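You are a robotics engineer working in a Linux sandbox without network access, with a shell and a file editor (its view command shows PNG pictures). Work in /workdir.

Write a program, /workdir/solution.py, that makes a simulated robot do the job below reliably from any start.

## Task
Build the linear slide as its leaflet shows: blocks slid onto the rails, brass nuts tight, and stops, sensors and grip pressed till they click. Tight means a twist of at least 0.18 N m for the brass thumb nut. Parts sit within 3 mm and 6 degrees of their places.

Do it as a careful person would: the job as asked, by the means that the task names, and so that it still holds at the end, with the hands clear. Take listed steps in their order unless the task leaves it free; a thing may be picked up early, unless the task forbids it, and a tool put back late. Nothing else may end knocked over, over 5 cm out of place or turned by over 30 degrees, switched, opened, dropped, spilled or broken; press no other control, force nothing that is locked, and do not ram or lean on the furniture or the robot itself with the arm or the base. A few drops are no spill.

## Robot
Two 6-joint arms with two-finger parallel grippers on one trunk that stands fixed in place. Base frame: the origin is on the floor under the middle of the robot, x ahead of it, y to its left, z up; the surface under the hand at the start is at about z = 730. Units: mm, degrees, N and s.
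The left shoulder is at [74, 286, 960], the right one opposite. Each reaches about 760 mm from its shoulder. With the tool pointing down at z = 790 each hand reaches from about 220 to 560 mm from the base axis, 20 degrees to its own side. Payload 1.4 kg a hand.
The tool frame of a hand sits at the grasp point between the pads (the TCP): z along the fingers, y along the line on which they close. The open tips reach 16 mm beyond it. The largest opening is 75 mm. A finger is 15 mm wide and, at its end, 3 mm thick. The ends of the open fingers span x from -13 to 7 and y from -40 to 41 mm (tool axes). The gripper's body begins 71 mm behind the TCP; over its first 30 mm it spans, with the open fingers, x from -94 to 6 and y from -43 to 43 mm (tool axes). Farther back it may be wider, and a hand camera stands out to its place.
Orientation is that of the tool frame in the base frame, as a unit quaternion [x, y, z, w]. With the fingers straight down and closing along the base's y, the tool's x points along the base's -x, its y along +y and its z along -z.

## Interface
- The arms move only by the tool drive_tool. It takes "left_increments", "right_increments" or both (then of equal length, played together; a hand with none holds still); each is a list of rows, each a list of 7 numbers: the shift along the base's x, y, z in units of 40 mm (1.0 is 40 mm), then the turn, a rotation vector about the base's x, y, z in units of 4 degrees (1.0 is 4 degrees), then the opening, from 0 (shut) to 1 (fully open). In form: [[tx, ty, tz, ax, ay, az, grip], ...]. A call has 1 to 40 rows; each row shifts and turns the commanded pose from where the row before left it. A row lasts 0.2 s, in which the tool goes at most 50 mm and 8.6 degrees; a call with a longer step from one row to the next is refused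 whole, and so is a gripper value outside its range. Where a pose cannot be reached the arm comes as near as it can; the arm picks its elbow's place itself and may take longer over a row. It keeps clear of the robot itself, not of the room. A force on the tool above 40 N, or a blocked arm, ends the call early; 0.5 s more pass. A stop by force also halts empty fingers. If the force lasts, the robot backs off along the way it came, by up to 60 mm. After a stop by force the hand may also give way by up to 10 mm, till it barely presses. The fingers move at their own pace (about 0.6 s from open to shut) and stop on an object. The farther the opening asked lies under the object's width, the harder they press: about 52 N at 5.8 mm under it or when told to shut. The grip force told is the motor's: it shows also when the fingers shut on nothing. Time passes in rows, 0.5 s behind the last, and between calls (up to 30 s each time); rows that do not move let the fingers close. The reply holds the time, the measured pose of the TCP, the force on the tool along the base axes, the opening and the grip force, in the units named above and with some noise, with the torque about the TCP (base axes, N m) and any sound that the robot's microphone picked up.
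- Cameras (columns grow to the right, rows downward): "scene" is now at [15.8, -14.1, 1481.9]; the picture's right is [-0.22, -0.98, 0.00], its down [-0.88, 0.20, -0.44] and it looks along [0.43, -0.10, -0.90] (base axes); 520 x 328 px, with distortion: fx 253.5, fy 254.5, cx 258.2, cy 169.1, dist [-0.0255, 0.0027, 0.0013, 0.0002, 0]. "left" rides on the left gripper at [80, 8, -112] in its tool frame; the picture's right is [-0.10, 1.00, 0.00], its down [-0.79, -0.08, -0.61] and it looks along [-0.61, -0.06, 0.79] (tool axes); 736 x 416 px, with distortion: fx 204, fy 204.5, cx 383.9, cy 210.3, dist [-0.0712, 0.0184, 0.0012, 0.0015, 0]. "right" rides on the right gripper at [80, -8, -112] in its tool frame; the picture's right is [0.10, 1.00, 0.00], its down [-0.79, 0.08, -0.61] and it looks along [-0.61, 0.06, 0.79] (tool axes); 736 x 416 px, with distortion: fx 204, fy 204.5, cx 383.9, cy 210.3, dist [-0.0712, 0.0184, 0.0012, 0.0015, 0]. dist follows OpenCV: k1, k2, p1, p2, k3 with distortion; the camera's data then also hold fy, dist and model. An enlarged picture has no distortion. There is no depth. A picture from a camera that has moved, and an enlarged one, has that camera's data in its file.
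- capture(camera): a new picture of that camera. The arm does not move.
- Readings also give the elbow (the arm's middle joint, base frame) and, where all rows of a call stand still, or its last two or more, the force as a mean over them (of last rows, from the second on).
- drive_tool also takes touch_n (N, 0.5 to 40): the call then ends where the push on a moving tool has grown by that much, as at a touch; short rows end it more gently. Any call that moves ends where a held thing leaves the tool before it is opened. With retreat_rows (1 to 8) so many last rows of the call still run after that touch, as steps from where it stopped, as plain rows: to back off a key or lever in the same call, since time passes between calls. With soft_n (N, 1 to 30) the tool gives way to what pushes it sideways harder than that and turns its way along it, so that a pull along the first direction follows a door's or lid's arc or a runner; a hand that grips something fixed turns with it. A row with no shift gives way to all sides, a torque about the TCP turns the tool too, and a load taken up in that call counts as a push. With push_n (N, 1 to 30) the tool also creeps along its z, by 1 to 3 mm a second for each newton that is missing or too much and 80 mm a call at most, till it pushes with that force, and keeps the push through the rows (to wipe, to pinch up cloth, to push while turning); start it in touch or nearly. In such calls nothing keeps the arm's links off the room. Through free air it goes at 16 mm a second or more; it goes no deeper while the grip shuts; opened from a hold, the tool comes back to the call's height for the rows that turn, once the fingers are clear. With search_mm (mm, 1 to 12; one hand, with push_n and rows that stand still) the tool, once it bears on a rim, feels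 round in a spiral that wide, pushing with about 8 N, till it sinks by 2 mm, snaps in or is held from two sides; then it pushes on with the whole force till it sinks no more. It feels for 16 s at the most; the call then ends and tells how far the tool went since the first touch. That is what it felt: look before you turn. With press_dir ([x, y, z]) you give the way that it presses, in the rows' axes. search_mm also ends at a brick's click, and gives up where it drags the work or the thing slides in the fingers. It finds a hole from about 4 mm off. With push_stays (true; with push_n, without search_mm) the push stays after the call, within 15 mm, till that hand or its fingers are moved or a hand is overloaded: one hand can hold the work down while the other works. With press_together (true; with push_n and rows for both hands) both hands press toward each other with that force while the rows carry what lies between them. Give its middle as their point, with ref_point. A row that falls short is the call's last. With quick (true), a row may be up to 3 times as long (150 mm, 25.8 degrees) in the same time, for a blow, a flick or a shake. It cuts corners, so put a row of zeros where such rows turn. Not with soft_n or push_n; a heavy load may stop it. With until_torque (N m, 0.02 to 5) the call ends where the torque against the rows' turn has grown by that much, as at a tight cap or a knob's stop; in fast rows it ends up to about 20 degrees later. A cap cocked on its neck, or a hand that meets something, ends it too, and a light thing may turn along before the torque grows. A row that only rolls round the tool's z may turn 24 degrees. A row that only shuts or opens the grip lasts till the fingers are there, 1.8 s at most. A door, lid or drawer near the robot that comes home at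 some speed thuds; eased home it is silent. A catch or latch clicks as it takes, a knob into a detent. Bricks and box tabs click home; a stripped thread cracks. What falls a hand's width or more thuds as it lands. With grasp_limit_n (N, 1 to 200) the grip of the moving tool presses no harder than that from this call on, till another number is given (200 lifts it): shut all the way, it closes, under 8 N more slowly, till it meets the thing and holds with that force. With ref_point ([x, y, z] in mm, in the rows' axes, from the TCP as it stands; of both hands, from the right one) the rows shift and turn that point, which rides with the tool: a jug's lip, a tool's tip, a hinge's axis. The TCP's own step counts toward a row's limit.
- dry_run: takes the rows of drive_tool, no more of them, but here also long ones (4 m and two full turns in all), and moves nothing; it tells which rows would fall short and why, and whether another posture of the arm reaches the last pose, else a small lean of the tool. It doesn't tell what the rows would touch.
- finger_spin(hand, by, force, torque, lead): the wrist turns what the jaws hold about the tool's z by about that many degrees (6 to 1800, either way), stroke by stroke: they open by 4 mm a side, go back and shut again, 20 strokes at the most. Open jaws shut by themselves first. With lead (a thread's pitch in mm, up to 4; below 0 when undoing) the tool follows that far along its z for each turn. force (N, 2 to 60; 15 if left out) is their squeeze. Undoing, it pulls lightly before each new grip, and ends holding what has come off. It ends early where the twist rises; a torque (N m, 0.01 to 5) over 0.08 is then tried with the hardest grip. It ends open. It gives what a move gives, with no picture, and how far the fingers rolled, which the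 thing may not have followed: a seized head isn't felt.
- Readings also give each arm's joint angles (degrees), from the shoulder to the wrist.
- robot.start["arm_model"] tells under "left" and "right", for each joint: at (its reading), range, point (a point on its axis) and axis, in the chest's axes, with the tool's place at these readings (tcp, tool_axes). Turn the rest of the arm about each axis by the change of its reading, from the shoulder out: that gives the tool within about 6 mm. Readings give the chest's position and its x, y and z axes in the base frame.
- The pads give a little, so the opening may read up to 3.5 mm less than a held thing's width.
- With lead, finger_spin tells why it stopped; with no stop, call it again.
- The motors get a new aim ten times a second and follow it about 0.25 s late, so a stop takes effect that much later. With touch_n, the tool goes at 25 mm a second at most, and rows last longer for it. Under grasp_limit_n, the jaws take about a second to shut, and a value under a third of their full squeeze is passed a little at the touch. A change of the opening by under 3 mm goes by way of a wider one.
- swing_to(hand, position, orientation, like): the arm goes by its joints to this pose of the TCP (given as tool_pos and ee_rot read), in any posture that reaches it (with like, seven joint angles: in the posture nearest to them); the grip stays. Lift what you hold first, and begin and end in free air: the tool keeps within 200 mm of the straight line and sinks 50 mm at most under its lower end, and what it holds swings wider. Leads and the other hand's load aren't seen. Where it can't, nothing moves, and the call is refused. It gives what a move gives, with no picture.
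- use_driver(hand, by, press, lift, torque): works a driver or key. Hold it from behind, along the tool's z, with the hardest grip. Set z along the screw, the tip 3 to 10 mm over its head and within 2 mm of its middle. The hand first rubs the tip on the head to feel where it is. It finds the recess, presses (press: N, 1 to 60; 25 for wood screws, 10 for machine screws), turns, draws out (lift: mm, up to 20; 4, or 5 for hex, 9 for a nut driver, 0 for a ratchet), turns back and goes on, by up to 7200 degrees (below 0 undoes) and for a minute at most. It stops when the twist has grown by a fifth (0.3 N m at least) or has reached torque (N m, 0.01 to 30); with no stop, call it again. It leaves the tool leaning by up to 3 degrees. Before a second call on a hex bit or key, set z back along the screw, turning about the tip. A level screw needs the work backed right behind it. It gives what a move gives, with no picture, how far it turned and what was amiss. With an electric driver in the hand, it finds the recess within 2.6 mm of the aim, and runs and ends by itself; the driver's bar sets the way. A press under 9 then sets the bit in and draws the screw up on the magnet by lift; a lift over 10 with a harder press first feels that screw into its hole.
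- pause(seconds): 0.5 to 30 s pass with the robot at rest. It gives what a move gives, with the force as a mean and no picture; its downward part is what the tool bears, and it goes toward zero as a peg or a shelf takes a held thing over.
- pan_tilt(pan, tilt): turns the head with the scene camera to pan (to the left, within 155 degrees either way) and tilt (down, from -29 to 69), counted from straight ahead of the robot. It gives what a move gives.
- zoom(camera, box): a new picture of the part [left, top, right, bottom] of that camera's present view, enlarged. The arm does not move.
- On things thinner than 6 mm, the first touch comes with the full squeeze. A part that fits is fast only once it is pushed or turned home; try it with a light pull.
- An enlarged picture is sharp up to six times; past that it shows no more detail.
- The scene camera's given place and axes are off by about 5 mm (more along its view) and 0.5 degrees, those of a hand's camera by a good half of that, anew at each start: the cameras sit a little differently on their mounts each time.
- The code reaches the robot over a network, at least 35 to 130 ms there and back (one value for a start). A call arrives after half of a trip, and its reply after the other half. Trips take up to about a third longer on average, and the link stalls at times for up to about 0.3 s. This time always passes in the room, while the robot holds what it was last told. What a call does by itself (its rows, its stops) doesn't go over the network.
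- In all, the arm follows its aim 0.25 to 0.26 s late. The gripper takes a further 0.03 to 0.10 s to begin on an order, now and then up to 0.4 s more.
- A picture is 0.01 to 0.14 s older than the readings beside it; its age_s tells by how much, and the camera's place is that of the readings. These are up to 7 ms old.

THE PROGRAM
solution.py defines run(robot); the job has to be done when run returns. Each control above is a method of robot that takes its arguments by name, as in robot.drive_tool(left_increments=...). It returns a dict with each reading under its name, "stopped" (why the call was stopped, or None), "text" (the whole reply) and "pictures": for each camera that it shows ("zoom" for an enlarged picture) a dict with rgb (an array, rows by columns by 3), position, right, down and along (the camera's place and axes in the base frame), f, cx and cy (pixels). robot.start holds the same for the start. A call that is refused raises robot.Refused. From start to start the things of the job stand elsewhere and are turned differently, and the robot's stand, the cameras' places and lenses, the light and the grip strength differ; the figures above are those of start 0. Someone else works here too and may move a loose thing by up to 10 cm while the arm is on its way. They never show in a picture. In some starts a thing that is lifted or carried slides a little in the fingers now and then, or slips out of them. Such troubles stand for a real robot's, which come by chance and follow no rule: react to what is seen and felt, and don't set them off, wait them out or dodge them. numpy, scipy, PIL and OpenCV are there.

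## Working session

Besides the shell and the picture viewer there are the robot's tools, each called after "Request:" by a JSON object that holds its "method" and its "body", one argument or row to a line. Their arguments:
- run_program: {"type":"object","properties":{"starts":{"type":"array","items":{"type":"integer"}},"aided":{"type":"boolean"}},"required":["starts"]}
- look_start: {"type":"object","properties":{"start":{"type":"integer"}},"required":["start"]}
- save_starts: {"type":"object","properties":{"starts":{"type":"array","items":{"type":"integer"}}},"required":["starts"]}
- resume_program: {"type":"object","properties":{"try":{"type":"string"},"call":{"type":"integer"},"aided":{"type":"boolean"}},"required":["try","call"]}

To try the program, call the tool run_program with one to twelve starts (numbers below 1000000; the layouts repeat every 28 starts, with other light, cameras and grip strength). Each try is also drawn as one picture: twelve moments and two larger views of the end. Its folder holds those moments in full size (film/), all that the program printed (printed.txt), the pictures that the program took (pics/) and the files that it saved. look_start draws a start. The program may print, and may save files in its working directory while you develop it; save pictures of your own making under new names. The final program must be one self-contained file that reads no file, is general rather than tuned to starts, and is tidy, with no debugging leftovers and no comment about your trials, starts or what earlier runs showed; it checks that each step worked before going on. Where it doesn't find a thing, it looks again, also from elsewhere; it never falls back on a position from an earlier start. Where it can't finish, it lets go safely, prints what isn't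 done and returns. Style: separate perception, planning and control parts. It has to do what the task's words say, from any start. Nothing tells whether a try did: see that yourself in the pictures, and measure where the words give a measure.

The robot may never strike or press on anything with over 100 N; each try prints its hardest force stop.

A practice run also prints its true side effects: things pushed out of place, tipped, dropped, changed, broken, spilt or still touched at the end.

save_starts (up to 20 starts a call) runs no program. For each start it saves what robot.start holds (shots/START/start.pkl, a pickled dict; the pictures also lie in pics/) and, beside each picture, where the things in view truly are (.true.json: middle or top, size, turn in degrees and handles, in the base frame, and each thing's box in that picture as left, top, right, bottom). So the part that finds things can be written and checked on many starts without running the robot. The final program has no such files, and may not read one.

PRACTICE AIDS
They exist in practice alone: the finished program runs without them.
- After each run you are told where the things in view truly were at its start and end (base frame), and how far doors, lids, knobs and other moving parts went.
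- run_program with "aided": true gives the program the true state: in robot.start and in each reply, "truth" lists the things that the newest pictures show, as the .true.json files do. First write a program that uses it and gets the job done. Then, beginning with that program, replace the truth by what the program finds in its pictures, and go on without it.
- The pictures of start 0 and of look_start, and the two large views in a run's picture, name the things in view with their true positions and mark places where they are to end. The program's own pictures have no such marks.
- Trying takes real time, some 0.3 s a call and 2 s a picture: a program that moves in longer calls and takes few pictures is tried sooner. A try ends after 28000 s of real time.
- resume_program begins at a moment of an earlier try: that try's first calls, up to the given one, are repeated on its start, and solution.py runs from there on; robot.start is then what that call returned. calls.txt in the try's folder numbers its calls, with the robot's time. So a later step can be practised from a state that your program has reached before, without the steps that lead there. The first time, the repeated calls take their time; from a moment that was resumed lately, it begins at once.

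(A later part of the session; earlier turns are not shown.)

```bash
cd /workdir && cat src/p6_eyes.py
```

```text
# ---------------------------------------------------------------------------------------------------
# Perception: looking, listening and keeping the world up to date
# ---------------------------------------------------------------------------------------------------

def zoom_box(lens, centre, zoom):
    half = np.array([lens.width, lens.height]) / zoom / 2
    centre = np.clip(centre, half, (lens.width, lens.height) - half)
    return [int(v) for v in (*(centre - half), *(centre + half))]


class Ears:
    """Counts the catches that have clicked home and have not popped open again."""

    def __init__(self):
        self.clicks = self.before = 0

    def listen(self, reply):
        sounds = reply["text"].partition("heard:")[2].partition("\n")[0]
        self.clicks += sounds.count("snap") + sounds.count("click") - sounds.count("pop")
        sounds and note("HEARD", sounds)  # dev

    def await_click(self):
        self.before = self.clicks

    @property
    def clicked(self):
        return self.clicks > self.before


class Eyes:
    def __init__(self, robot, world, ears):
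        self.robot, self.world, self.ears = robot, world, ears

    def _picture(self, camera, box_=None):
        reply = self.robot.capture(camera=camera) if box_ is None else self.robot.zoom(camera=camera, box=box_)
        self.ears.listen(reply)
        return View(reply["pictures"][camera if box_ is None else "zoom"])

    def overview(self, pan=0.0, tilt=58.0, zoom=3.8):
        """A sharp view of the whole mat from the head, or None if there is no mat in sight."""
        world = self.world
        self.robot.pan_tilt(pan=pan, tilt=tilt)
        wide = self._picture("scene")
        if world.bed is None:
            world.outline = mat_outline(wide)
        if world.outline is None:
            return None
        pixels = wide.project(np.c_[world.outline[:, 0], np.full(len(world.outline), MAT_Z)])
        size = np.array([wide.width, wide.height])
        low, high = np.maximum(pixels.min(0) - (14, 0), 0), np.minimum(pixels.max(0) + (14, 4), size)
        half = size / zoom / 2
        centres = [np.linspace(a + h, b - h, max(math.ceil((b - a - 5) / (2 * h - 5)), 1))
                   for a, b, h in zip(low, high, half)]
        tiles = [self._picture("scene", zoom_box(wide, centre, zoom)) for centre in itertools.product(*centres)]
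        return stitch(wide, tiles, np.r_[low, high], zoom)

    def survey(self, pan=0.0, tilt=58.0):
        """Finds the loose parts anew from the head. Those that the robot hides are taken to be where they were."""
        world, view = self.world, self.overview(pan, tilt)
        if view is None or (world.bed is None and not read_layout(view, world)):
            return
        fixed = [world.bed, *world.fitted()]
        fit = locate(view, fixed[:1], fixed[1:], world.bed.middle, slack(6, (0.4, 0.4, 1)))
        if fit.good():
            view.pose = inv(fit.motion) @ view.pose
        hidden = [part for part in world.loose() if part.middle[0] < 235]
        world.parts = world.fitted()
        world.parts += Finder(view, world, world.things()).find({kind: world.missing(kind) for kind in PART_KINDS})
        for part in hidden:
            if world.missing(part.kind) and all(norm(p.middle - part.middle) > 20 for p in world.loose(part.kind)):
                world.parts.append(part)
        self._read_bar(view)
        dump("survey", view, world)  # dev

    def _read_bar(self, view):
        for bar in self.world.loose(BAR):
            if view.inside(view.project(bar.middle)) and bar_reads_forward(view, bar.pose) < 0:
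                bar.pose = bar.pose @ pose(R=rot_z(math.pi))

    def look(self, arm, at=None, span=None):
        """A view from a hand: the whole picture, or one that is span mm high at a point."""
        box_ = None
        if at is not None:
            lens = arm.lens
            lens.pose = arm.pose @ arm.mount
            box_ = zoom_box(lens, lens.project(at), np.clip(lens.height / (span * lens.scale_at(at)), 1.3, 5))
        view = self._picture(arm.hand, box_)
        view.pose = arm.pose @ arm.mount
        return view

    def _around(self, arm, things):
        others = [thing for thing in self.world.things() if thing not in things]
        return [Body(gripper_shape(round(arm.width)), arm.pose, 1.5), TRUNK, *others]

    def find_fingers(self, arm):
        """Learns where the camera sits on the hand from how it sees the open fingers."""
        view = self.look(arm, apply(arm.pose, (0, 0, 0)), 75)
        fingers = Body(gripper_shape(round(arm.width, 1)), arm.pose)
        fit = locate(view, [fingers], [], arm.pose[:3, 3], slack((2.5, 2.5, 5), 0.2, view.pose))
        note("fingers", arm.hand, fit.support, fit.count, arm.pose[:3, :3].T @ fit.twist[:3])  # dev
        if fit.good(0.7):
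            arm.mount = inv(arm.pose) @ inv(fit.motion) @ view.pose
        return fit.good(0.85)

    def observe(self, arm, view, things, own=FIXED, doubt=FIXED, least=0.6):
        """Fits things to a hand's view. The misfit is shared out between the arm, their own slack and a doubt."""
        about = np.mean([thing.middle for thing in things], 0)
        rates = arm.calibration.rates(arm.q, about)
        depth = np.r_[about - view.pose[:3, 3], 0, 0, 0] * 0.15 / max(thing.kind.size for thing in things)
        expected = rates @ arm.calibration.cov @ rates.T + own + doubt + np.outer(depth, depth)
        fit = locate(view, things, self._around(arm, things), about, expected)
        note("  see", things[0].kind.name, len(things), "%.2f %d" % (fit.support, fit.count), fit.twist[:3], fit.twist[3:] / DEG, "chi %.0f" % (fit.twist @ np.linalg.solve(expected, fit.twist)))  # dev
        dump("see", view, [Thing(t.kind, fit.motion @ t.pose) for t in things], self._around(arm, things)[1:], arm.pose, arm.width)  # dev
        if not fit.good(least) or fit.twist @ np.linalg.solve(expected, fit.twist) > 80:
            return False
        arm.calibration.learn(rates, expected, -fit.twist, fit.cov)
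        arm.carry_along()
        view.pose = arm.pose @ arm.mount
        if own is not FIXED:
            twist = own @ np.linalg.solve(expected, fit.twist)
            for thing in things:
                thing.pose = motion_about(about, twist) @ thing.pose
        return True

    def spot(self, arm, part):
        """Takes a close look at a loose part; False if it is not where it was thought to be."""
        view = self.look(arm, part.middle, 70 + part.kind.size / 2)
        seen = other_way_up(view, self.world, part, self._around(arm, [part]))
        if seen is not None:
            part.pose = seen
            raise Trouble(f"the {part.kind.name} lies otherwise than it seemed")
        if tilt_of(inv(settled(part, self.world)) @ part.pose) < 1.5 * DEG and abs(part.pose[2, 2]) > 0.99:
            if self.observe(arm, view, [part], slack((3, 3, 0.15), (0.1, 0.1, 4 * bool(part.kind.folds))), least=0.7):
                return True
        return self.observe(arm, view, [part], slack((3, 3, 1.5), (3, 3, 8)), least=0.66)

    def see_slide(self, arm, view):
        """Takes bearings from the bed and what is fixed on it, and then sees where the carriage stands."""
        world = self.world
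        carriage = world.carriage()
        fixed = [world.bed] + [part for part in world.fitted() if part not in carriage]
        seen = self.observe(arm, view, fixed, doubt=slack(0.1, 0.03), least=0.55)
        for table in world.fitted(TABLE):
            near, far = (slack((play, 0.3, 0.02), (0.01, 0.01, 1), world.bed.pose) for play in (3, 12))
            seen |= (self.observe(arm, view, world.with_rider(table), near, least=0.7)
                     or self.observe(arm, view, carriage, far, least=0.6))
            for block in world.fitted(BLOCK):
                stud = np.sign(apply(inv(table.pose), block.middle)) * (BLOCK_X, RAIL_Y, 0)
                world.run_along(block, apply(inv(world.bed.pose) @ table.pose, stud)[0])
        return seen

    def see_runners(self, arm, view):
        """As see_slide, and also sees where each block stands whose stud is bare."""
        world, seen = self.world, self.see_slide(arm, view)
        bed, play = world.bed.pose, 0.8 if world.fitted(TABLE) else 3
        for block in world.fitted(BLOCK):
            bare = seen and len(world.with_rider(block)) == 1
            at = self.measure(arm, view, block, slack((play, 0.3, 0.05), 0.1, bed), 4) if bare else None
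            if at is not None:
                world.run_along(block, *apply(inv(bed), at[:3, 3])[:2])
        return seen

    def height_of(self, arm, part):
        """How far a part stands above the place on the slide where it should be; None if it is not there."""
        for span in (90 + part.kind.size * 0.6, 260):
            view = self.look(arm, part.middle, span)
            self.see_slide(arm, view)
            play = 1.5 if part.kind in (TABLE, GRIP) else 0.4
            seen = self.measure(arm, view, part, slack((play, play, 2), (1, 1, play * bool(part.kind.folds))))
            if seen is not None:
                note(" seated", part.kind.name, twist_between(part.pose, seen)[:3] @ rot_z(heading_of(arm.pose)), tilt_of(seen) / DEG)  # dev
                part.pose = shifted(part.pose, twist_between(part.pose, seen)[:3] * (play > 1, play > 1, 0))
                return seen[2, 3] - part.pose[2, 3]
        return None

    def turn_left(self, arm, nut):
        """How far a nut has still to be turned, from the gap under it."""
        view = self.look(arm, nut.middle, 110)
        self.see_slide(arm, view)
        seen = self.measure(arm, view, nut, slack((0.7, 0.4, 1.5), (0.3, 0.3, 0), self.world.bed.pose))
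        if seen is None:
            raise Lost(nut, "is not on its stud")
        gap = seen[2, 3] - self.world.ground(nut.middle)
        nut.pose = pose(seen[:3, 3] + max(-gap, 0) * UP, nut.pose[:3, :3])
        note(" gap %.2f" % gap)  # dev
        return gap / PITCH * 2 * math.pi

    def nuts_off(self, arm):
        """How far along the bed each nut, and so each block, stands from its place; a row for each rail."""
        world = self.world
        table, nuts = world.fitted(TABLE)[0], world.fitted(NUT)
        view = self.look(arm, table.middle, 190)
        self.see_slide(arm, view)
        for nut in nuts:
            seen = self.measure(arm, view, nut, slack((0.8, 0.4, 0.2), (0.1, 0.1, 0), world.bed.pose))
            nut.pose = nut.pose if seen is None else shifted(nut.pose, (seen - nut.pose)[:3, 3] * (1, 1, 0))
        places = apply(inv(world.bed.pose), [nut.middle for nut in nuts])
        offs = np.sort(places[np.argsort(places[:, 1]), 0].reshape(2, 2)) - (-BLOCK_X, BLOCK_X)
        note(" square", offs.ravel(), world.along(table), wrap(yaw_of(inv(world.bed.pose) @ table.pose), math.pi) / DEG)  # dev
        return offs

    def see_holder(self, arm, view):
        return self.observe(arm, view, [self.world.holder], slack((3, 3, 0.15), (0.1, 0.1, 1)))

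    def measure(self, arm, view, part, cov, likely=math.inf):
        """The pose of a part in a view whose own pose is known, or None. An unlikely shift needs more edges."""
        fit = locate(view, [part], self._around(arm, [part]), part.middle, cov)
        note("  measure", part.kind.name, "%.2f %d" % (fit.support, fit.count), fit.twist[:3], fit.twist[3:] / DEG)  # dev
        dump("measure", view, [Thing(part.kind, fit.motion @ part.pose)], self._around(arm, [part])[1:], arm.pose, arm.width)  # dev
        return fit.motion @ part.pose if fit.good(0.6, 15 if norm(fit.twist[:3]) < likely else 50) else None

    def orient(self, arm):
        """The first look from a hand, whose pose may be some degrees off."""
        view, world = self.look(arm), self.world
        things = world.things(world.leaflet)
        about = world.bed.middle
        rates = arm.calibration.rates(arm.q, about)
        expected = rates @ arm.calibration.cov @ rates.T
        fits = []
        for roll in (0, -3, 3, -6, 6):
            first = motion_about(view.pose[:3, 3], np.r_[0, 0, 0, view.pose[:3, 2] * roll * DEG])
            fit = locate(view, [thing.moved(first) for thing in things], self._around(arm, things), about, expected)
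            fits.append((fit.support, twist_between(pose(about), fit.motion @ first @ pose(about))))
            if fit.support > 0.75:
                break
        support, twist = max(fits, key=lambda pair: pair[0])
        note("orient", arm.hand, [round(f[0], 2) for f in fits], twist[:3], twist[3:] / DEG)  # dev
        if support < 0.5:
            return False
        arm.calibration.learn(rates, expected, -twist, expected * 0.03)
        view.pose = arm.pose @ arm.mount
        return self.observe(arm, view, things, doubt=slack(2, 0.3), least=0.5)

    def see_held(self, arm, view, loose=1.0):
        """Measures how the held part sits in the fingers."""
        part = arm.held
        about = apply(arm.pose, PINCH)
        cov = slack(np.array([1.5, 0.5, 1.5]) * loose, np.array([0.7, 3, 1.0]) * loose, arm.pose)
        spin = np.r_[0, 0, 0, part.pose[:3, 2]]
        if part.kind.folds == 0:
            cov = cov - 0.99 * np.outer(cov @ spin, cov @ spin) / (spin @ cov @ spin)
        elif part.kind is TABLE or arm.width < 8:
            cov = cov + np.outer(spin, spin) * (3 * DEG) ** 2
        fit = locate_part(view, part, self._around(arm, [part]), about, cov)
        note("  held", part.kind.name, "%.2f %d" % (fit.support, fit.count), fit.twist[:3] @ arm.pose[:3, :3], fit.twist[3:] @ arm.pose[:3, :3] / DEG)  # dev
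        dump("held", view, [Thing(part.kind, fit.motion @ part.pose)], self._around(arm, [part])[1:], arm.pose, arm.width)  # dev
        if fit.good(0.62, 15):
            part.pose = fit.motion @ part.pose
            arm.in_hand = inv(arm.pose) @ part.pose
            return True
        return loose < 3 and self.see_held(arm, view, 3.5)

    def search(self, arm, view):
        """Looks in a hand's view for parts that are missing."""
        world = self.world
        finder = Finder(view, world, world.things(), self._around(arm, [])[:1])
        found = finder.find({kind: world.missing(kind) for kind in PART_KINDS})
        world.parts += found
        if any(part.kind is BAR for part in found):
            self._read_bar(view)
        note("search", arm.hand, [brief(t) for t in found])  # dev
        return found
```

```bash
cd /workdir && cat src/p7_plan.py
```

```text
# ---------------------------------------------------------------------------------------------------
# Planning
# ---------------------------------------------------------------------------------------------------

LEANS = np.arange(-180, 180, 5) * DEG
HEADINGS = np.arange(-180, 180, 15) * DEG
REGRASP_COST, RAKE_COST = 5.0, 9.5
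# The opening of fingers that rake a part, and the depths below its top at which their tips may be.
RAKE = (9, (4, 7, 10))


def lack(value, liked, least):
    """0 for a value that is at least as large as liked, rising to 1 at the least one allowed, and endless below."""
    return np.where(value < least, np.inf, np.clip((liked - value) / (liked - least), 0, 1) ** 2)


@functools.lru_cache(None)
def grasps_of(kind):
    """A kind's holds from all their sides, and for each the tool's poses in the part's frame at all leans."""
    sides = [(hold, heading * DEG) for hold in kind.holds
             for heading in (range(0, 180, 15) if hold.axis is None else
                             range(90 * (hold.axis == "x"), 360 if kind.folds else 180, 180))]
    tools = [[pose(hold.centre, tool_rotation(heading, lean)) @ pose(-PINCH) for lean in LEANS]
             for hold, heading in sides]
    return [hold for hold, _ in sides], np.array(tools)


def alike(kind, at):
    """The poses in which a part looks as it does in the given one."""
    if kind.folds:
        spins = np.arange(kind.folds) * 2 * math.pi / kind.folds
    elif abs(at[2, 2]) > 0.97:
        spins = HEADINGS
    else:
        spins = math.atan2(at[2, 1], at[2, 0]) + np.array([0, math.pi])
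    return np.array([at @ pose(R=rot_z(spin)) for spin in spins])


def stroke_costs(costs, axis):
    """From the costs at all headings, those of clockwise strokes from there over 1, 2, 3 ... steps."""
    worst = np.maximum.accumulate([np.roll(costs, steps, axis) for steps in range(15)])
    return np.array([worst[steps] + 24 / steps - 2 for steps in range(1, 15)])


class Station:
    """A pose at which a part is taken or left, with the cost of each grasp there by arm, side and lean."""

    def __init__(self, planner, kind, at, role, part=None):
        self.role, self.poses = role, alike(kind, at)
        holds, self.grasps = grasps_of(kind)
        things = [*planner.world.things(part), Thing(kind, at)]
        things[-1].fitted = True
        costs = np.full((len(planner.arms), len(holds), len(self.poses), len(LEANS)), np.inf)
        for side, hold in enumerate(holds):
            tools = self.poses[:, None] @ self.grasps[side]
            usable = (tools[..., 2, 2] < -0.42) & (np.abs(tools[..., 2, 1]) < 0.26) & (role != "site" or not hold.rough)
            opening = hold.width + (4 if role == "site" else 8)
            for a, arm in enumerate(planner.arms):
                costs[a, side][usable] = planner.cost(arm, tools[usable], opening, things) + hold.cost / 2
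        if role == "site" and kind is NUT:
            costs = stroke_costs(costs, 2).min(0)
        self.choice, self.taking = costs.argmin(2), costs.min(2)
        self.tips = np.arange(-4, 5) if role == "ground" and kind.size < 65 else np.zeros(1, int)
        tipped = np.array([np.roll(self.taking, -tip, -1) + 0.15 * tip ** 2 for tip in self.tips])
        self.tip, self.leaving = self.tips[tipped.argmin(0)], tipped.min(0)

    def left_at(self, index):
        """The pose in which a grasp leaves the part; on the ground it may be tipped a little."""
        a, side, lean = index
        level = (lean + self.tip[index]) % len(LEANS)
        return self.poses[self.choice[a, side, level]] @ self.grasps[side, level] @ inv(self.grasps[side, lean])


class Leg:
    """One carry of a part: to its site, to a hole of the holder, or to the ground."""

    def __init__(self, planner, part, start, end, onward):
        costs = start.taking + end.leaving + onward
        index = np.unravel_index(costs.argmin(), costs.shape)
        self.part, self.arm, self.cost, self.role = part, planner.arms[index[0]], costs[index], end.role
        self.hold, self.grasp = grasps_of(part.kind)[0][index[1]], start.grasps[index[1:]]
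        self.start, self.end, self.taking = start.poses[start.choice[index]], end.left_at(index), start.taking[index]


class Planner:
    def __init__(self, world, arms):
        self.world, self.arms = world, arms
        self.mishaps = []

    def avoid(self, arm):
        """Makes plans shy of the pose in which an arm has just had trouble."""
        self.mishaps.append((arm, arm.pose))

    def effort(self, arm, tools):
        """How awkward poses are for an arm."""
        offsets, cost = arm.calibration.state[Calibration.OFFSET], 0
        for rise in (40, 0):
            q, spare = arm.kinematics.inverse(arm.calibration.unplaced(raised(tools, rise)))
            room = arm.kinematics.room(q - offsets) / DEG
            cost = np.maximum(cost, 4 * lack(spare, 35, 3) + 4 * lack(room, 20, 4))
        for at in (at for who, at in self.mishaps if who is arm):
            off = np.sum((tools - at)[:, :2, 3] ** 2, 1) / 50 ** 2 + np.sum((tools - at)[:, :3, :3] ** 2, (1, 2)) / 0.25
            cost = cost + 3 * np.exp(-off)
        lever = tools[:, :2, :3] @ (PINCH - (-44, 0, -166))
        return cost + np.sum(lever ** 2, -1) / 90 ** 2 + (q[:, 4] / 1.3) ** 2 + (q[:, 5] / 3) ** 2

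    def cost(self, arm, tools, opening, things):
        """How awkward and how cramped poses of a gripper are; endless where they cannot be had."""
        cost, balls = self.effort(arm, tools), gripper_balls(round(opening))
        cost += 2 * lack((apply_all(tools, balls[:, :3])[..., 2] - balls[:, 3]).min(1) - MAT_Z, 4, 1)
        for thing in things:
            near = np.flatnonzero(np.isfinite(cost))
            near = near[thing.gaps(tools[near], COARSE_BALLS) < opening / 2]
            if len(near):
                firm = thing.fitted or thing.kind in (BED, HOLDER)
                cost[near] += 3 * lack(thing.gaps(tools[near], balls), *((4, 0.3) if firm else (12, 1.5)))
        near = np.flatnonzero(np.isfinite(cost) & (TRUNK.gaps(tools, COARSE_BALLS) < opening / 2 + 40))
        if len(near):
            gaps = [arm.trunk_gaps(raised(tools[near], rise), opening) for rise in (0, 8)]
            cost[near] += 7 * lack(np.minimum(*gaps), 28, 6) + 3 * lack(TRUNK.gaps(tools[near], SIGHT_BALLS), 12, 3)
        return cost

    def opening(self, arm, tool, width, part):
        """The opening that leaves most room both to a part of this width and to what is around it."""
        def room(gap):
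            balls = gripper_balls(round(width + 2 * gap))
            return gap / 50 + min(gap, max(arm.trunk_gaps(tool[None], width + 2 * gap)[0] - 16, 4 - gap / 25),
                                  *(thing.gaps(tool[None], balls)[0] for thing in things))

        low = apply(tool, TIP)[2] - 1
        things = [thing for thing in self.world.things(part) if thing.top > low and thing.kind is not BED]
        return min(width + 2 * max((2, 3, 4, 6, 9), key=room), FULL_OPENING)

    def free_spots(self, kind):
        """Places on the mat with room around them, spread out, and those that both arms reach well first."""
        world, spots = self.world, []
        grid = np.array([(x, y, MAT_Z + 8) for x in range(260, 600, 20) for y in range(-400, 401, 20)], float)
        room = np.min([thing.distance(grid) for thing in world.things()] + [[world.on_mat(p) + 15 for p in grid]], 0)
        room -= 70 if kind is TABLE else min(kind.size / 2, 25)
        far = np.hypot(grid[:, 0] - 300, grid[:, 1] * 0.7) / 8 - np.minimum(room, 50)
        for i in np.argsort(far):
            if room[i] > 15 and all(norm(grid[i] - spot) > 110 for spot in spots):
                spots.append(grid[i])
        return spots[:5]

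    def stopovers(self, kind):
        """Stations at which a part can be left in order to take it anew."""
        world, stations = self.world, []
        rests = kind.rests[:3]
        if kind is STOP:
            rests = rests[1:]
            for x in HOLDER_HOLES if world.holder is not None else ():
                at = world.holder.pose @ pose((x, 0, HOLDER_TOP - PIN_LENGTH))
                if all(part.distance(apply(at, kind.middle)) > 20 for part in world.loose()):
                    stations.append(Station(self, kind, at, "holder"))
        if kind is not STOP and all(tilt_of(part.pose) < 0.5 for part in world.loose(kind)):
            rests = rests[:1]
        for spot, rest in itertools.product(self.free_spots(kind), rests):
            for yaw in kind.yaws(rest, 30):
                at = flat_pose(spot[0], spot[1], MAT_Z, yaw) @ rest
                if all(thing.gaps(at[None], kind.balls)[0] > 10 for thing in world.things()):
                    stations.append(Station(self, kind, at, "ground"))
        return stations

    def next_leg(self, parts, site):
        """The first carry of the cheapest way to bring one of the parts to a pose, or None."""
        kind = parts[0].kind
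        starts = [(part, Station(self, kind, part.pose, "start", part)) for part in parts]
        ends = {Station(self, kind, site, "site", parts[0] if len(parts) == 1 else None): 0.0}

        def cheapest():
            return min((Leg(self, part, start, end, onward) for part, start in starts for end, onward in ends.items()),
                       key=lambda leg: leg.cost)

        if cheapest().cost > REGRASP_COST + 2:
            stopovers = self.stopovers(kind)
            for _ in range(3):
                onward = np.min([end.leaving + cost for end, cost in ends.items()], 0)
                ends.update({station: (station.taking + onward).min() + REGRASP_COST for station in stopovers})
        leg = cheapest()
        return leg if np.isfinite(leg.cost) else None

    def resting_place(self, arm):
        """A pose on the free mat in which an arm can leave what it holds, or else the one that it was taken from."""
        part, others = arm.held, self.world.things(arm.held)
        poses = np.array([flat_pose(spot[0], spot[1], 0, heading) @ pose(R=part.pose[:3, :3])
                          for spot in self.free_spots(part.kind) for heading in HEADINGS] + [arm.taken_from])
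        poses[:, 2, 3] += MAT_Z - apply_all(poses, part.shape.corners)[..., 2].min(1)
        cost = self.cost(arm, poses @ inv(arm.in_hand), arm.width + 8, others)
        cost += lack(np.min([thing.gaps(poses, part.kind.balls) for thing in others], 0), 20, 2)
        return poses[cost.argmin() if np.isfinite(cost.min()) else -1]

    def best_pose(self, tools, opening, things, extra=0.0, limit=np.inf):
        """The cheapest arm and pose, or None. An extra cost may be given for each arm and pose."""
        costs = np.array([self.cost(arm, tools, opening, things) for arm in self.arms]) + extra
        a, i = np.unravel_index(costs.argmin(), costs.shape)
        return (self.arms[a], tools[i]) if costs[a, i] < limit else None

    def pusher(self, part, shift, opening, depths):
        """An arm and a pose with the fingertips behind a part, so deep below its top, from which to push it."""
        way, body = unit(shift), Thing(part.kind, part.pose)
        body.fitted = True
        rear = part.middle + UP * part.kind.volumes[0][5]
        while body.distance(rear - 2 * UP) < 0:
            rear = rear - way / 2
        along, others = math.atan2(way[1], way[0]), self.world.things(part)
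        spots = [(back, depth) for back in (6, 9, 13, 18, 24) for depth in depths]
        tips = np.array([pose(rear - way * back - UP * depth) for back, depth in spots])
        for rolls, limit in (((0,), 6), ((0, -0.3, 0.3, -0.6, 0.6, -0.8, 0.8, -1, 1), np.inf)):
            turns = np.array(list(itertools.product(HEADINGS, LEANS[29:49:2], rolls)))
            grasps = np.array([pose(R=tool_rotation(along + heading, lean, roll)) for heading, lean, roll in turns])
            tools = (tips[:, None] @ grasps @ pose(-TIP)).reshape(-1, 4, 4)
            askew = (np.abs(np.sin(turns[:, 0])) + np.abs(turns[:, 2])) * opening / 8 + 4 * np.abs(turns[:, 2])
            extra = (np.dot(spots, (1, -3))[:, None] / 8 + askew + np.abs(np.sin(2 * turns[:, 0])) / 2).ravel()
            ends = np.array([self.cost(arm, shifted(tools, shift), opening, others) for arm in self.arms])
            steep = 3 * lack(-tools[:, 2, 2], 0.72, 0.6)
            best = self.best_pose(tools, opening, [*others, body], ends + extra + steep, limit)
            if best:
                return best
        return None

    def rake(self, part):
        """A shift by which a part that is hard to take can be pushed to where that is easier, or None."""
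        kind, others, options = part.kind, self.world.things(part), []
        headings, lengths = (HEADINGS[::6], (35, 55, 100, 150)) if kind.size > 100 else (HEADINGS[::2], (30, 55))
        for heading, length in itertools.product(headings, lengths):
            shift = rot_z(yaw_of(part.pose) + heading)[:, 0] * length
            poses = np.array([shifted(raised(part.pose, 2), shift * share) for share in np.linspace(0, 1, 12)])
            gaps = np.array([thing.gaps(poses, kind.balls) for thing in others])
            roomy = self.world.on_mat(part.middle + shift) > 0 and shift[0] > min(230 - part.middle[0], -3)
            if roomy and np.all(gaps.min(1) > np.minimum(gaps[:, 0], 4) - 2):
                options.append((Station(self, kind, poses[-1], "start", part).taking.min() + length / 60, shift))
        limit = Station(self, kind, part.pose, "start", part).taking.min() - 2
        return next((shift for cost, shift in sorted(options, key=lambda option: option[0])
                     if cost < limit and self.pusher(part, shift, *RAKE)), None)

    def toucher(self, point, without, opening=0, headings=HEADINGS, leans=LEANS[30:48]):
        """An arm and a pose that bring the fingertips to a point."""
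        tools = np.array([pose(point, tool_rotation(heading, lean)) @ pose(-TIP)
                          for heading in headings for lean in leans])
        return self.best_pose(tools, opening, self.world.things(without))

    def wrench(self, table):
        """An arm and a pose in which each of the open fingers stands between the two nuts of one rail."""
        headings = yaw_of(self.world.bed.pose) + np.array([0, math.pi])
        return self.toucher(apply(table.pose, (0, 0, TABLE_TOP + 6)), None, FULL_OPENING, headings, LEANS[38:44])

    def stroke(self, nut, arm=None):
        """An arm, a pose and an angle for turning a nut clockwise; from where it stands if an arm is given."""
        hold, options = NUT.holds[0], []
        centre, things = apply(nut.pose, hold.centre), self.world.things(nut)
        tools = [pose(centre, tool_rotation(0, lean)) @ pose(-PINCH) for lean in LEANS[37:48]]
        for turner, tool in itertools.product(self.arms, tools) if arm is None else [(arm, arm.pose)]:
            around = np.array([turned(tool, UP * spin, centre) for spin in HEADINGS + math.pi])
            costs = self.cost(turner, around, hold.width + 8, things)
            costs = stroke_costs(costs, 0) if arm is None else stroke_costs(np.r_[0, costs[1:]], 0)[:, :1]
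            steps, first = np.unravel_index(costs.argmin(), costs.shape)
            options.append((costs.min(), turner, around[first], (steps + 1) * 15 * DEG))
        cost, *best = min(options, key=lambda option: option[0])
        return best if np.isfinite(cost) else None

    def route(self, arm, goal, opening):
        """A joint path that goes up, over everything and down to a goal."""
        world, calibration = self.world, arm.calibration
        opening = max(opening, arm.width)
        balls = gripper_balls(round(opening))
        if arm.held is not None:
            load = arm.held.kind.balls
            balls = np.vstack([balls, np.c_[apply(arm.in_hand, load[:, :3]), load[:, 3]]])

        def lifted(T, height):
            lowest = (apply(T, balls[:, :3])[:, 2] - balls[:, 3]).min()
            return arm.skirting(raised(T, max(MAT_Z + height - lowest, 0)))

        best = (np.inf, None)
        for height, bow in itertools.product((30, 45, 60, 80, 100, 130, 180), (0, 70, -60, 140)):
            cost = height / 40 + abs(bow) / 40
            if cost >= best[0]:
                continue
            first, last = (calibration.joints(lifted(T, height)) for T in (arm.pose, goal))
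            shares = np.linspace(0, 1, int(np.abs((last - first) / (1, 1, 1, 2, 2, 3)).max() / (2 * DEG)) + 3)
            tools = [calibration.pose(first + share * (last - first)) for share in shares]
            inward = [unit((arm.kinematics.base - T[:3, 3]) * (1, 1, 0)) * bow for T in tools]
            tools = np.array([lifted(shifted(T, by * math.sin(share * math.pi)), height)
                              for T, by, share in zip(tools, inward, shares)])
            gaps = [thing.gaps(tools, balls).min() for thing in (TRUNK, *world.things(arm.held))]
            gaps.append(arm.trunk_gaps(tools, opening).min() + 4)
            gaps.append(3 * arm.kinematics.room(calibration.rough_joints(tools)).min() / DEG + 9)
            cost += np.sum(np.clip(18 - np.array(gaps), 0, None) ** 2) / 30
            if cost < best[0]:
                best = (cost, tools)
        tools = best[1]
        note("route", "%.1f" % best[0], "z %.0f" % tools[:, 2, 3].max(), level=int(best[0] < 6))  # dev
        return arm.line(tools[0]) + [calibration.joints(T) for T in tools[1:]] + arm.line(goal, tools[-1])
```

```bash
cd /workdir && cat src/p8_skills.py
```

```text
# ---------------------------------------------------------------------------------------------------
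# Control: handling parts
# ---------------------------------------------------------------------------------------------------

NUT_OPENING = 36.0


def skew_of(offs):
    """The turn about the upright that squares a carriage whose blocks stand so far off their places."""
    return np.mean(offs[1] - offs[0]) / (2 * RAIL_Y)


class Hands:
    """The skills of the two arms. One arm works at a time while the other is parked."""

    def __init__(self, robot, world, eyes, ears):
        self.world, self.eyes, self.ears = world, eyes, ears
        self.arms = [Arm(robot, hand, ears) for hand in HANDS]
        self.planner, self.working = Planner(world, self.arms), self.arms[0]

    def park(self, arm):
        goal = pose((200, arm.side * 550, 1000), tool_rotation(arm.side * 30 * DEG))
        if apart(arm.pose, goal) > 60:
            arm.follow(self.planner.route(arm, goal, arm.width), pace=45, free=False)

    def travel(self, arm, goal, opening=None):
        if arm is not self.working:
            self.park(self.working)
            self.working = arm
            arm.aim_anew()
        if opening is not None and arm.trunk_gaps(goal[None], arm.width)[0] < 40:
            arm.set_fingers(opening)
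        arm.follow(self.planner.route(arm, goal, opening or 0), pace=28 if arm.held else 42, opening=opening)
        arm.aim_anew()

    def lift_off(self, arm, part):
        arm.glide(raised(arm.pose, max(part.top + 12 - apply(arm.pose, TIP)[2], 12)), free=False)

    def pick(self, leg):
        arm, part = leg.arm, leg.part
        part.pose = leg.start
        opening = self.planner.opening(arm, part.pose @ leg.grasp, leg.hold.width, part)
        rise = part.top - apply(part.pose @ leg.grasp, TIP)[2] + 6
        self.travel(arm, raised(part.pose @ leg.grasp, rise + 24), opening)
        for height, across, level in ((rise, 1.8, 4), (0, 1.0, 1.5)):
            if not self.eyes.spot(arm, part) or apart(part.pose, leg.start) > 12:
                raise Lost(part, "is not where it was seen")
            arm.settle(raised(part.pose @ leg.grasp, height), across, level)
        if self.eyes.spot(arm, part):
            arm.settle(part.pose @ leg.grasp, 1.0, 1.8)
        arm.set_fingers(0)
        note(" closed", arm.width, leg.hold.width)  # dev
        if not max(leg.hold.width - (20 if leg.hold.rough else 5), 1.5) < arm.width < leg.hold.width + 2.5:
            arm.set_fingers(opening)
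            self.lift_off(arm, part)
            raise Lost(part, "was not caught between the fingers")
        planned = inv(leg.grasp)
        offset = twist_between(pose(PINCH), inv(arm.pose) @ part.pose @ leg.grasp @ pose(PINCH))
        arm.held, arm.in_hand = part, motion_about(PINCH, offset * (1, 0, 1, 0, 1, 0)) @ planned
        arm.taken_from = part.pose
        if part.kind is BLOCK and any(part.distance(apply(rail.pose, rail.shape.corners)).min() < 0
                                      for rail in self.world.fitted(RAIL)):
            x = self.world.along(part)
            arm.glide(shifted(arm.pose, self.world.bed.pose[:3, 0] * (math.copysign(ENTRY_X + 6, x) - x)), free=False)
        arm.glide(raised(arm.pose, 28), free=False)

    def let_go(self, arm):
        part, arm.held = arm.held, None
        arm.set_fingers(self.planner.opening(arm, arm.pose, arm.width + 1, part))
        self.lift_off(arm, part)

    def offer(self, arm, mouth, bearings, fine=True):
        """Holds the part just over the pose that mouth() gives, so that it will sink right onto it."""
        part = arm.held

        def over(height):
            way = arm.sinking_way(arm.in_hand[:3, 3])
            return shifted(mouth(), way * height / way[2]) @ inv(arm.in_hand)

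        def look():
            view = self.eyes.look(arm, mouth()[:3, 3], 90 + part.kind.size * 0.6)
            if not (bearings(arm, view) & self.eyes.see_held(arm, view)):
                view = self.eyes.look(arm)
                bearings(arm, view)
                self.eyes.see_held(arm, view)

        high = raised(mouth() @ inv(arm.in_hand), 20)
        if apart(arm.pose, high) < 25 and norm(twist_between(arm.pose, high)[3:]) < 20 * DEG:
            arm.glide(high, free=False)
        else:
            self.travel(arm, high)
        look()
        arm.glide(over(6))
        if not fine:
            return
        look()
        reach, looked = part.kind.size * 0.3 * bool(part.kind.folds), 0
        for attempt in range(18):
            at = arm.in_hand[:3, 3]
            way, miss = arm.sinking_way(at), twist_between(part.pose, mouth())
            height, across = -miss[2], norm(miss[:3] - way * miss[2] / way[2])
            note(" offer", miss[:3], miss[3:] / DEG, "across %.2f" % across)  # dev
            if across > 6 or norm(miss[3:5]) * max(part.kind.size, 80) > 4.5:
                arm.glide(over(8), free=False)
            elif not 1.5 < height < 9:
                arm.trim(arm.shoulder_step(height - 4.5))
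            elif across + abs(miss[5]) * reach > 0.45 + reach / 200 + attempt / 25:
                arm.trim(arm.wrist_step(miss, at, way, reach > 0))
            elif attempt > looked + 2:
                looked = attempt + 1
                look()
            else:
                break

    def set_down(self, arm, at, fine=False):
        """Puts the held part down on the level ground under a pose."""
        part = arm.held
        at = raised(at, self.world.ground(at[:3, 3]) - apply(at, part.shape.corners)[:, 2].min())
        self.offer(arm, lambda: at, self.eyes.see_slide, fine)
        arm.dip(part.pose[2, 3] - at[2, 3] + 2)
        note(" down", twist_between(at, part.pose)[:3])  # dev
        self.let_go(arm)
        part.pose = settled(part, self.world)

    def insert(self, arm, seat, depth, bearings):
        """Lowers the held part by depth onto its pins or into its hole; seat() gives the pose in which it ends."""
        part, allowance = arm.held, np.zeros(3)

        def left():
            return part.pose[2, 3] - seat()[2, 3]

        def look():
            view = self.eyes.look(arm, part.pose[:3, 3], 90 + part.kind.size * 0.6)
            bearings(arm, view)
            self.eyes.see_held(arm, view)
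            return twist_between(seat(), part.pose)

        for _ in range(5):
            self.offer(arm, lambda: shifted(seat(), depth * UP + allowance), bearings)
            self.ears.await_click()
            arm.dip(left() - depth + 5)
            if left() > depth - 1.5:
                arm.dip(8)
            if left() > depth - 1.5:
                # The part stands on the rim, which tells its distance along the line of sight.
                landing, sight = look()[:3], (part.pose - arm.pose @ arm.mount)[:3, 3]
                landing -= sight * np.clip(landing[2] - depth, 0, 0.7) / sight[2]
                allowance[:2] = np.clip(allowance[:2] - 0.6 * np.clip(landing[:2], -2, 2), -1.5, 1.5)
                note(" landed", landing, allowance)  # dev
            for aside in ((0, 0), (0, 0), (-1.6, 0), (0, 1.3), (0, -1.3), (1.6, 0)):
                if left() < depth - 1.5:
                    break
                note(" rub", twist_between(raised(seat(), depth), part.pose)[:3] @ rot_z(heading_of(arm.pose)), aside)  # dev
                miss = twist_between(part.pose, shifted(seat(), rot_z(heading_of(arm.pose))[:, :2] @ aside))
                arm.trim(arm.wrist_step(miss, arm.in_hand[:3, 3], UP, bool(part.kind.folds)), loaded=True)
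            if 0 < left() < depth - 1.5:
                arm.glide(raised(arm.pose, -left() - 1), pace=6.0, free=False)
            if part.kind is NUT:
                self.turn(arm, part, arm.pose, 0, required(self.planner.stroke(part, arm), "start the nut")[2], 3)
            for wiggle in (0, 2):
                note(" sunk", twist_between(seat(), part.pose)[:3], wiggle)  # dev
                if self.ears.clicked or not 2 < left() < depth - 1.5:
                    break
                arm.press(6, wiggle * DEG)
            miss = look()
            note(" in", miss[:3], miss[3:] / DEG)  # dev
            sunk = -4 < miss[2] < max(depth - 5, depth / 2)
            if self.ears.clicked or (sunk and norm(miss[:2]) < 4.5 and tilt_of(part.pose) < 0.15):
                return
            arm.glide(raised(arm.pose, depth - miss[2] + 10), free=False)
        raise Lost(part, "does not go in")

    def click(self, arm):
        """Presses harder and harder until a click is heard."""
        for force in (10, 15, 20):
            if not self.ears.clicked:
                arm.press(force)
                note(" pressed", force, self.ears.clicked, apply(arm.pose, PINCH))  # dev

    def press_home(self, part, height):
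        """Presses with the shut fingertips on a part that stands too high; tells whether it clicked."""
        top = np.r_[part.middle[:2], part.top + height]
        arm, tool = required(self.planner.toucher(top + 3 * UP, part), f"press on the {part.kind.name}")
        self.travel(arm, raised(tool, 18), 0)
        self.eyes.see_slide(arm, self.eyes.look(arm, top, 140))
        arm.settle(tool, 1.5, 2.5)
        self.ears.await_click()
        arm.dip(apply(arm.pose, TIP)[2] - top[2] + 1)
        self.click(arm)
        self.lift_off(arm, part)
        return self.ears.clicked

    def push(self, part, shift, opening, depths, see, fine=False):
        """Pushes a part along with the fingertips; see(arm) looks where it is."""
        arm, tool = required(self.planner.pusher(part, shift, opening, depths), f"push the {part.kind.name}")
        behind, goal, way = inv(part.pose) @ tool, part.middle + shift, unit(shift)
        self.travel(arm, raised(tool, part.top + 15 - apply(tool, TIP)[2]), opening)
        for height, across, level in ((max(depths) + 3, 2, 4), (0, 1.5, 1.5)):
            if not (see(arm) or part.fitted):
                raise Lost(part, "is not where it was seen")
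            arm.settle(raised(part.pose @ behind, height), across, level)

        def gap():
            """How far the fingers are from the part along the way; below 0 if they would be in it."""
            steps = np.arange(-100, 40, 0.5)
            level = raised(arm.pose, (part.pose @ behind - arm.pose)[2] @ (*TIP, 1))
            touch = part.gaps(np.array([shifted(level, way * step) for step in steps]), gripper_balls(round(arm.width)))
            return steps[np.argmax(touch < max(touch.min(), 0) + 0.01)]

        arm.shove(part.pose @ behind, way * (max(gap(), 0) + (goal - part.middle) @ way))
        part.pose = shifted(part.pose, -way * min(gap(), 0))
        note(" pushed", goal - part.middle, "tip z", apply(arm.pose, TIP)[2] - part.pose[2, 3])  # dev
        for _ in range(12 if fine else 0):
            by = (goal - part.middle) @ way if see(arm) else 0
            if not 0.5 < by < 20:
                break
            by, before = by * 0.85, apply(arm.pose, TIP)
            arm.trim(arm.wrist_step(np.r_[way * by, 0, 0, 0], TIP, UP, False), loaded=True)
            part.pose = shifted(part.pose, way * max((apply(arm.pose, TIP) - before) @ way, 0))
        arm.glide(shifted(arm.pose, 6 * UP - 6 * way), free=False)
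        self.lift_off(arm, part)
        if not (see(arm) or part.fitted):
            raise Lost(part, "did not go where it was pushed")

    def inspect_blocks(self):
        """Sees where all the blocks stand, from where the hand hides none of them."""
        middle = self.world.bed.middle
        arm, tool = required(self.planner.toucher(middle + 120 * UP, None, FULL_OPENING), "look over the blocks")
        self.travel(arm, tool, FULL_OPENING)
        for span in (220, 170):
            self.eyes.see_runners(arm, self.eyes.look(arm, middle + 30 * UP, span))
        note(" blocks", [round(self.world.along(b), 1) for b in self.world.fitted(BLOCK)])  # dev

    def reach_carriage(self, arm, tool, opening):
        """Brings a hand down to a pose on the carriage; gives that pose as it turns out to be."""
        table = self.world.fitted(TABLE)[0]
        offset = shifted(tool, -table.middle)
        self.travel(arm, raised(tool, 35), opening)
        for height, across, level in ((18, 2, 4), (0, 1.0, 2)):
            self.eyes.nuts_off(arm)
            arm.settle(shifted(offset, table.middle + height * UP), across, level)
        return shifted(offset, table.middle)

    def square_carriage(self):
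        """Twists a skew table, with the open fingers as a wrench, until the blocks on both rails stand abreast."""
        skew, angle = skew_of(self.eyes.nuts_off(self.working)), 0.0
        if abs(skew) < 1.2 * DEG:
            return
        table = self.world.fitted(TABLE)[0]
        arm, tool = required(self.planner.wrench(table), "square the carriage")
        note("wrench", arm.hand, -math.asin(tool[2, 0]) / DEG, heading_of(tool) / DEG)  # dev
        tool = self.reach_carriage(arm, tool, FULL_OPENING)
        for _ in range(30):
            angle = math.copysign(max(angle * np.sign(skew), 7 * DEG) + DEG, skew)
            arm.glide(turned(tool, UP * angle, apply(tool, TIP)), pace=4.0, free=False)
            skew = skew_of(self.eyes.nuts_off(arm))
            note(" skew", angle / DEG, skew / DEG, twist_between(tool @ pose(TIP), arm.pose @ pose(TIP)) * (1, 1, 1, 57, 57, 57))  # dev
            clamped = abs(twist_between(tool, arm.pose)[5] - angle) > 5 * DEG
            if abs(skew) < 0.5 * DEG or abs(angle) > 20 * DEG or clamped:
                break
        arm.glide(tool, free=False)
        self.lift_off(arm, table)

    def walk_carriage(self):
        """Takes the carriage by its post and rocks it to the middle. Pushed straight, it would stick and then dart."""
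        world, eyes = self.world, self.eyes
        handle, along = world.with_rider(world.fitted(TABLE)[0])[-1], world.bed.pose[:3, 0]
        hold = handle.kind.holds[0]
        arm, tool = required(self.planner.toucher(apply(handle.pose, hold.centre), handle, hold.width + 8),
                             "take the carriage")
        self.reach_carriage(arm, tool, hold.width + 10)
        arm.set_fingers(0)
        offs = eyes.nuts_off(arm)
        force = 1.5
        for _ in range(50):
            left, worst = -(offs.max() + offs.min()) / 2, np.abs(offs).max()
            arm.rock(along * math.copysign(force, left), skew_of(offs))
            offs = eyes.nuts_off(arm)
            before, left = left, -(offs.max() + offs.min()) / 2
            note(" jog", force, before - left, left, 0)  # dev
            if (abs(left) < 0.4 and not 1 < np.abs(offs).max() < worst - 0.1) or force > 7:
                break
            slow = abs(before) - abs(left) < min(abs(left) / 2, 0.6 if force < 3.2 else 0.25)
            force = 1.0 if before * left < 0.2 else force + 0.5 * slow
        arm.set_fingers(hold.width + 10)
        self.lift_off(arm, handle)

    def centre_carriage(self, allowed):
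        for limit in (allowed, 2.5, 2.8, 3.2):
            if np.abs(self.eyes.nuts_off(self.working)).max() < limit:
                return
            self.walk_carriage()
        raise Trouble("could not bring the carriage to the middle")

    def turn(self, arm, nut, tool, start, end, force=0.0):
        """Swings the tool round a nut between two clockwise angles from a pose, while it presses down."""
        arc = [turned(tool, -UP * angle, nut.middle) for angle in np.linspace(start, end, 25)[1:]]
        arm.follow([arm.calibration.joints(T) for T in arc], 18, free=False, force=-UP * force)

    def reach_for(self, nut):
        """Brings a hand over a nut; gives the arm, its grasp at the start of a stroke, and the stroke's angle."""
        arm, tool, sweep = required(self.planner.stroke(nut), "turn the nut")
        note("strokes", arm.hand, -math.asin(tool[2, 0]) / DEG, heading_of(tool) / DEG, sweep / DEG)  # dev
        self.travel(arm, raised(tool, 22), NUT_OPENING)
        return arm, inv(nut.pose) @ tool, sweep

    def run_down(self, nut):
        """Turns a nut down to the table with a light grip."""
        arm, grasp, sweep = self.reach_for(nut)
        left = self.eyes.turn_left(arm, nut)
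        while left > 45 * DEG:
            count = math.ceil(left / sweep)
            angle = left / count
            for _ in range(min(max(count - 2, 2), 5, count)):
                arm.settle(nut.pose @ grasp, 2.5, 2.5)
                arm.set_fingers(0, grasp_limit_n=15)
                self.turn(arm, nut, nut.pose @ grasp, 0, angle, 0.5)
                nut.pose = raised(nut.pose, -PITCH * angle / (2 * math.pi))
                arm.set_fingers(NUT_OPENING, grasp_limit_n=200)
                self.turn(arm, nut, nut.pose @ grasp, angle, 0)
            before, left = left, self.eyes.turn_left(arm, nut)
            if left > before - angle / 2:
                break
        self.lift_off(arm, nut)
        required(left < 2 * math.pi, "run the nut down")

    def tighten(self, nut):
        """Turns a nut on in small steps with a firm grip until it is tight."""
        arm, grasp, sweep = self.reach_for(nut)
        most = 0.0
        for _ in range(math.ceil(500 * DEG / sweep)):
            self.eyes.turn_left(arm, nut)
            arm.settle(nut.pose @ grasp, 1.2, 1.8)
            arm.set_fingers(0, grasp_limit_n=200)
            angle, twist = 0.0, most
            while angle < sweep - 6 * DEG and most < TWIST_AIM and (most < TWIST_LEAST or twist > most - 0.04):
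                step = (12 if twist < 0.14 else 5) * DEG
                self.turn(arm, nut, nut.pose @ grasp, angle, angle + step)
                angle, twist = angle + step, arm.twist() * (arm.width > 22)
                most = max(most, twist)
                note(" turned %.0f twist %.2f" % (angle / DEG, twist), arm.width, apply(arm.pose, PINCH) - nut.pose[:3, 3], arm.robot.last[arm.hand + "_grip_force"])  # dev
            arm.set_fingers(NUT_OPENING)
            if most > TWIST_LEAST:
                break
            self.turn(arm, nut, nut.pose @ grasp, angle, 0)
        self.lift_off(arm, nut)
        required(most > TWIST_LEAST, "tighten the nut")
        nut.pose = raised(nut.pose, self.world.ground(nut.middle) - nut.pose[2, 3])

    def slacken(self, nut):
        """Undoes a nut by one stroke."""
        arm, grasp, sweep = self.reach_for(nut)
        angle = min(sweep, 100 * DEG)
        self.turn(arm, nut, raised(nut.pose @ grasp, 22), 0, angle)
        self.eyes.turn_left(arm, nut)
        arm.settle(turned(nut.pose @ grasp, -UP * angle, nut.middle), 1.2, 1.8)
        arm.set_fingers(0, grasp_limit_n=200)
        self.turn(arm, nut, nut.pose @ grasp, angle, 0)
        nut.pose = raised(nut.pose, PITCH * angle / (2 * math.pi))
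        arm.set_fingers(NUT_OPENING)
        self.lift_off(arm, nut)

    def stand_clear(self):
        """After a trouble: lifts the hands from the work, and puts down what they hold."""
        for arm in self.arms:
            if arm.held is None and arm.opening < arm.width - 1.5:
                arm.set_fingers(arm.width + 7, grasp_limit_n=200)
            if apply(arm.pose, TIP)[2] < MAT_Z + 110:
                ahead = 30 if arm.trunk_gaps(arm.pose[None], arm.width)[0] < 20 else 0
                with contextlib.suppress(Stopped):
                    arm.glide(shifted(arm.pose, (ahead, 0, 40)), pace=20, free=False)
            if arm.held is not None:
                self.set_down(arm, self.planner.resting_place(arm))
```

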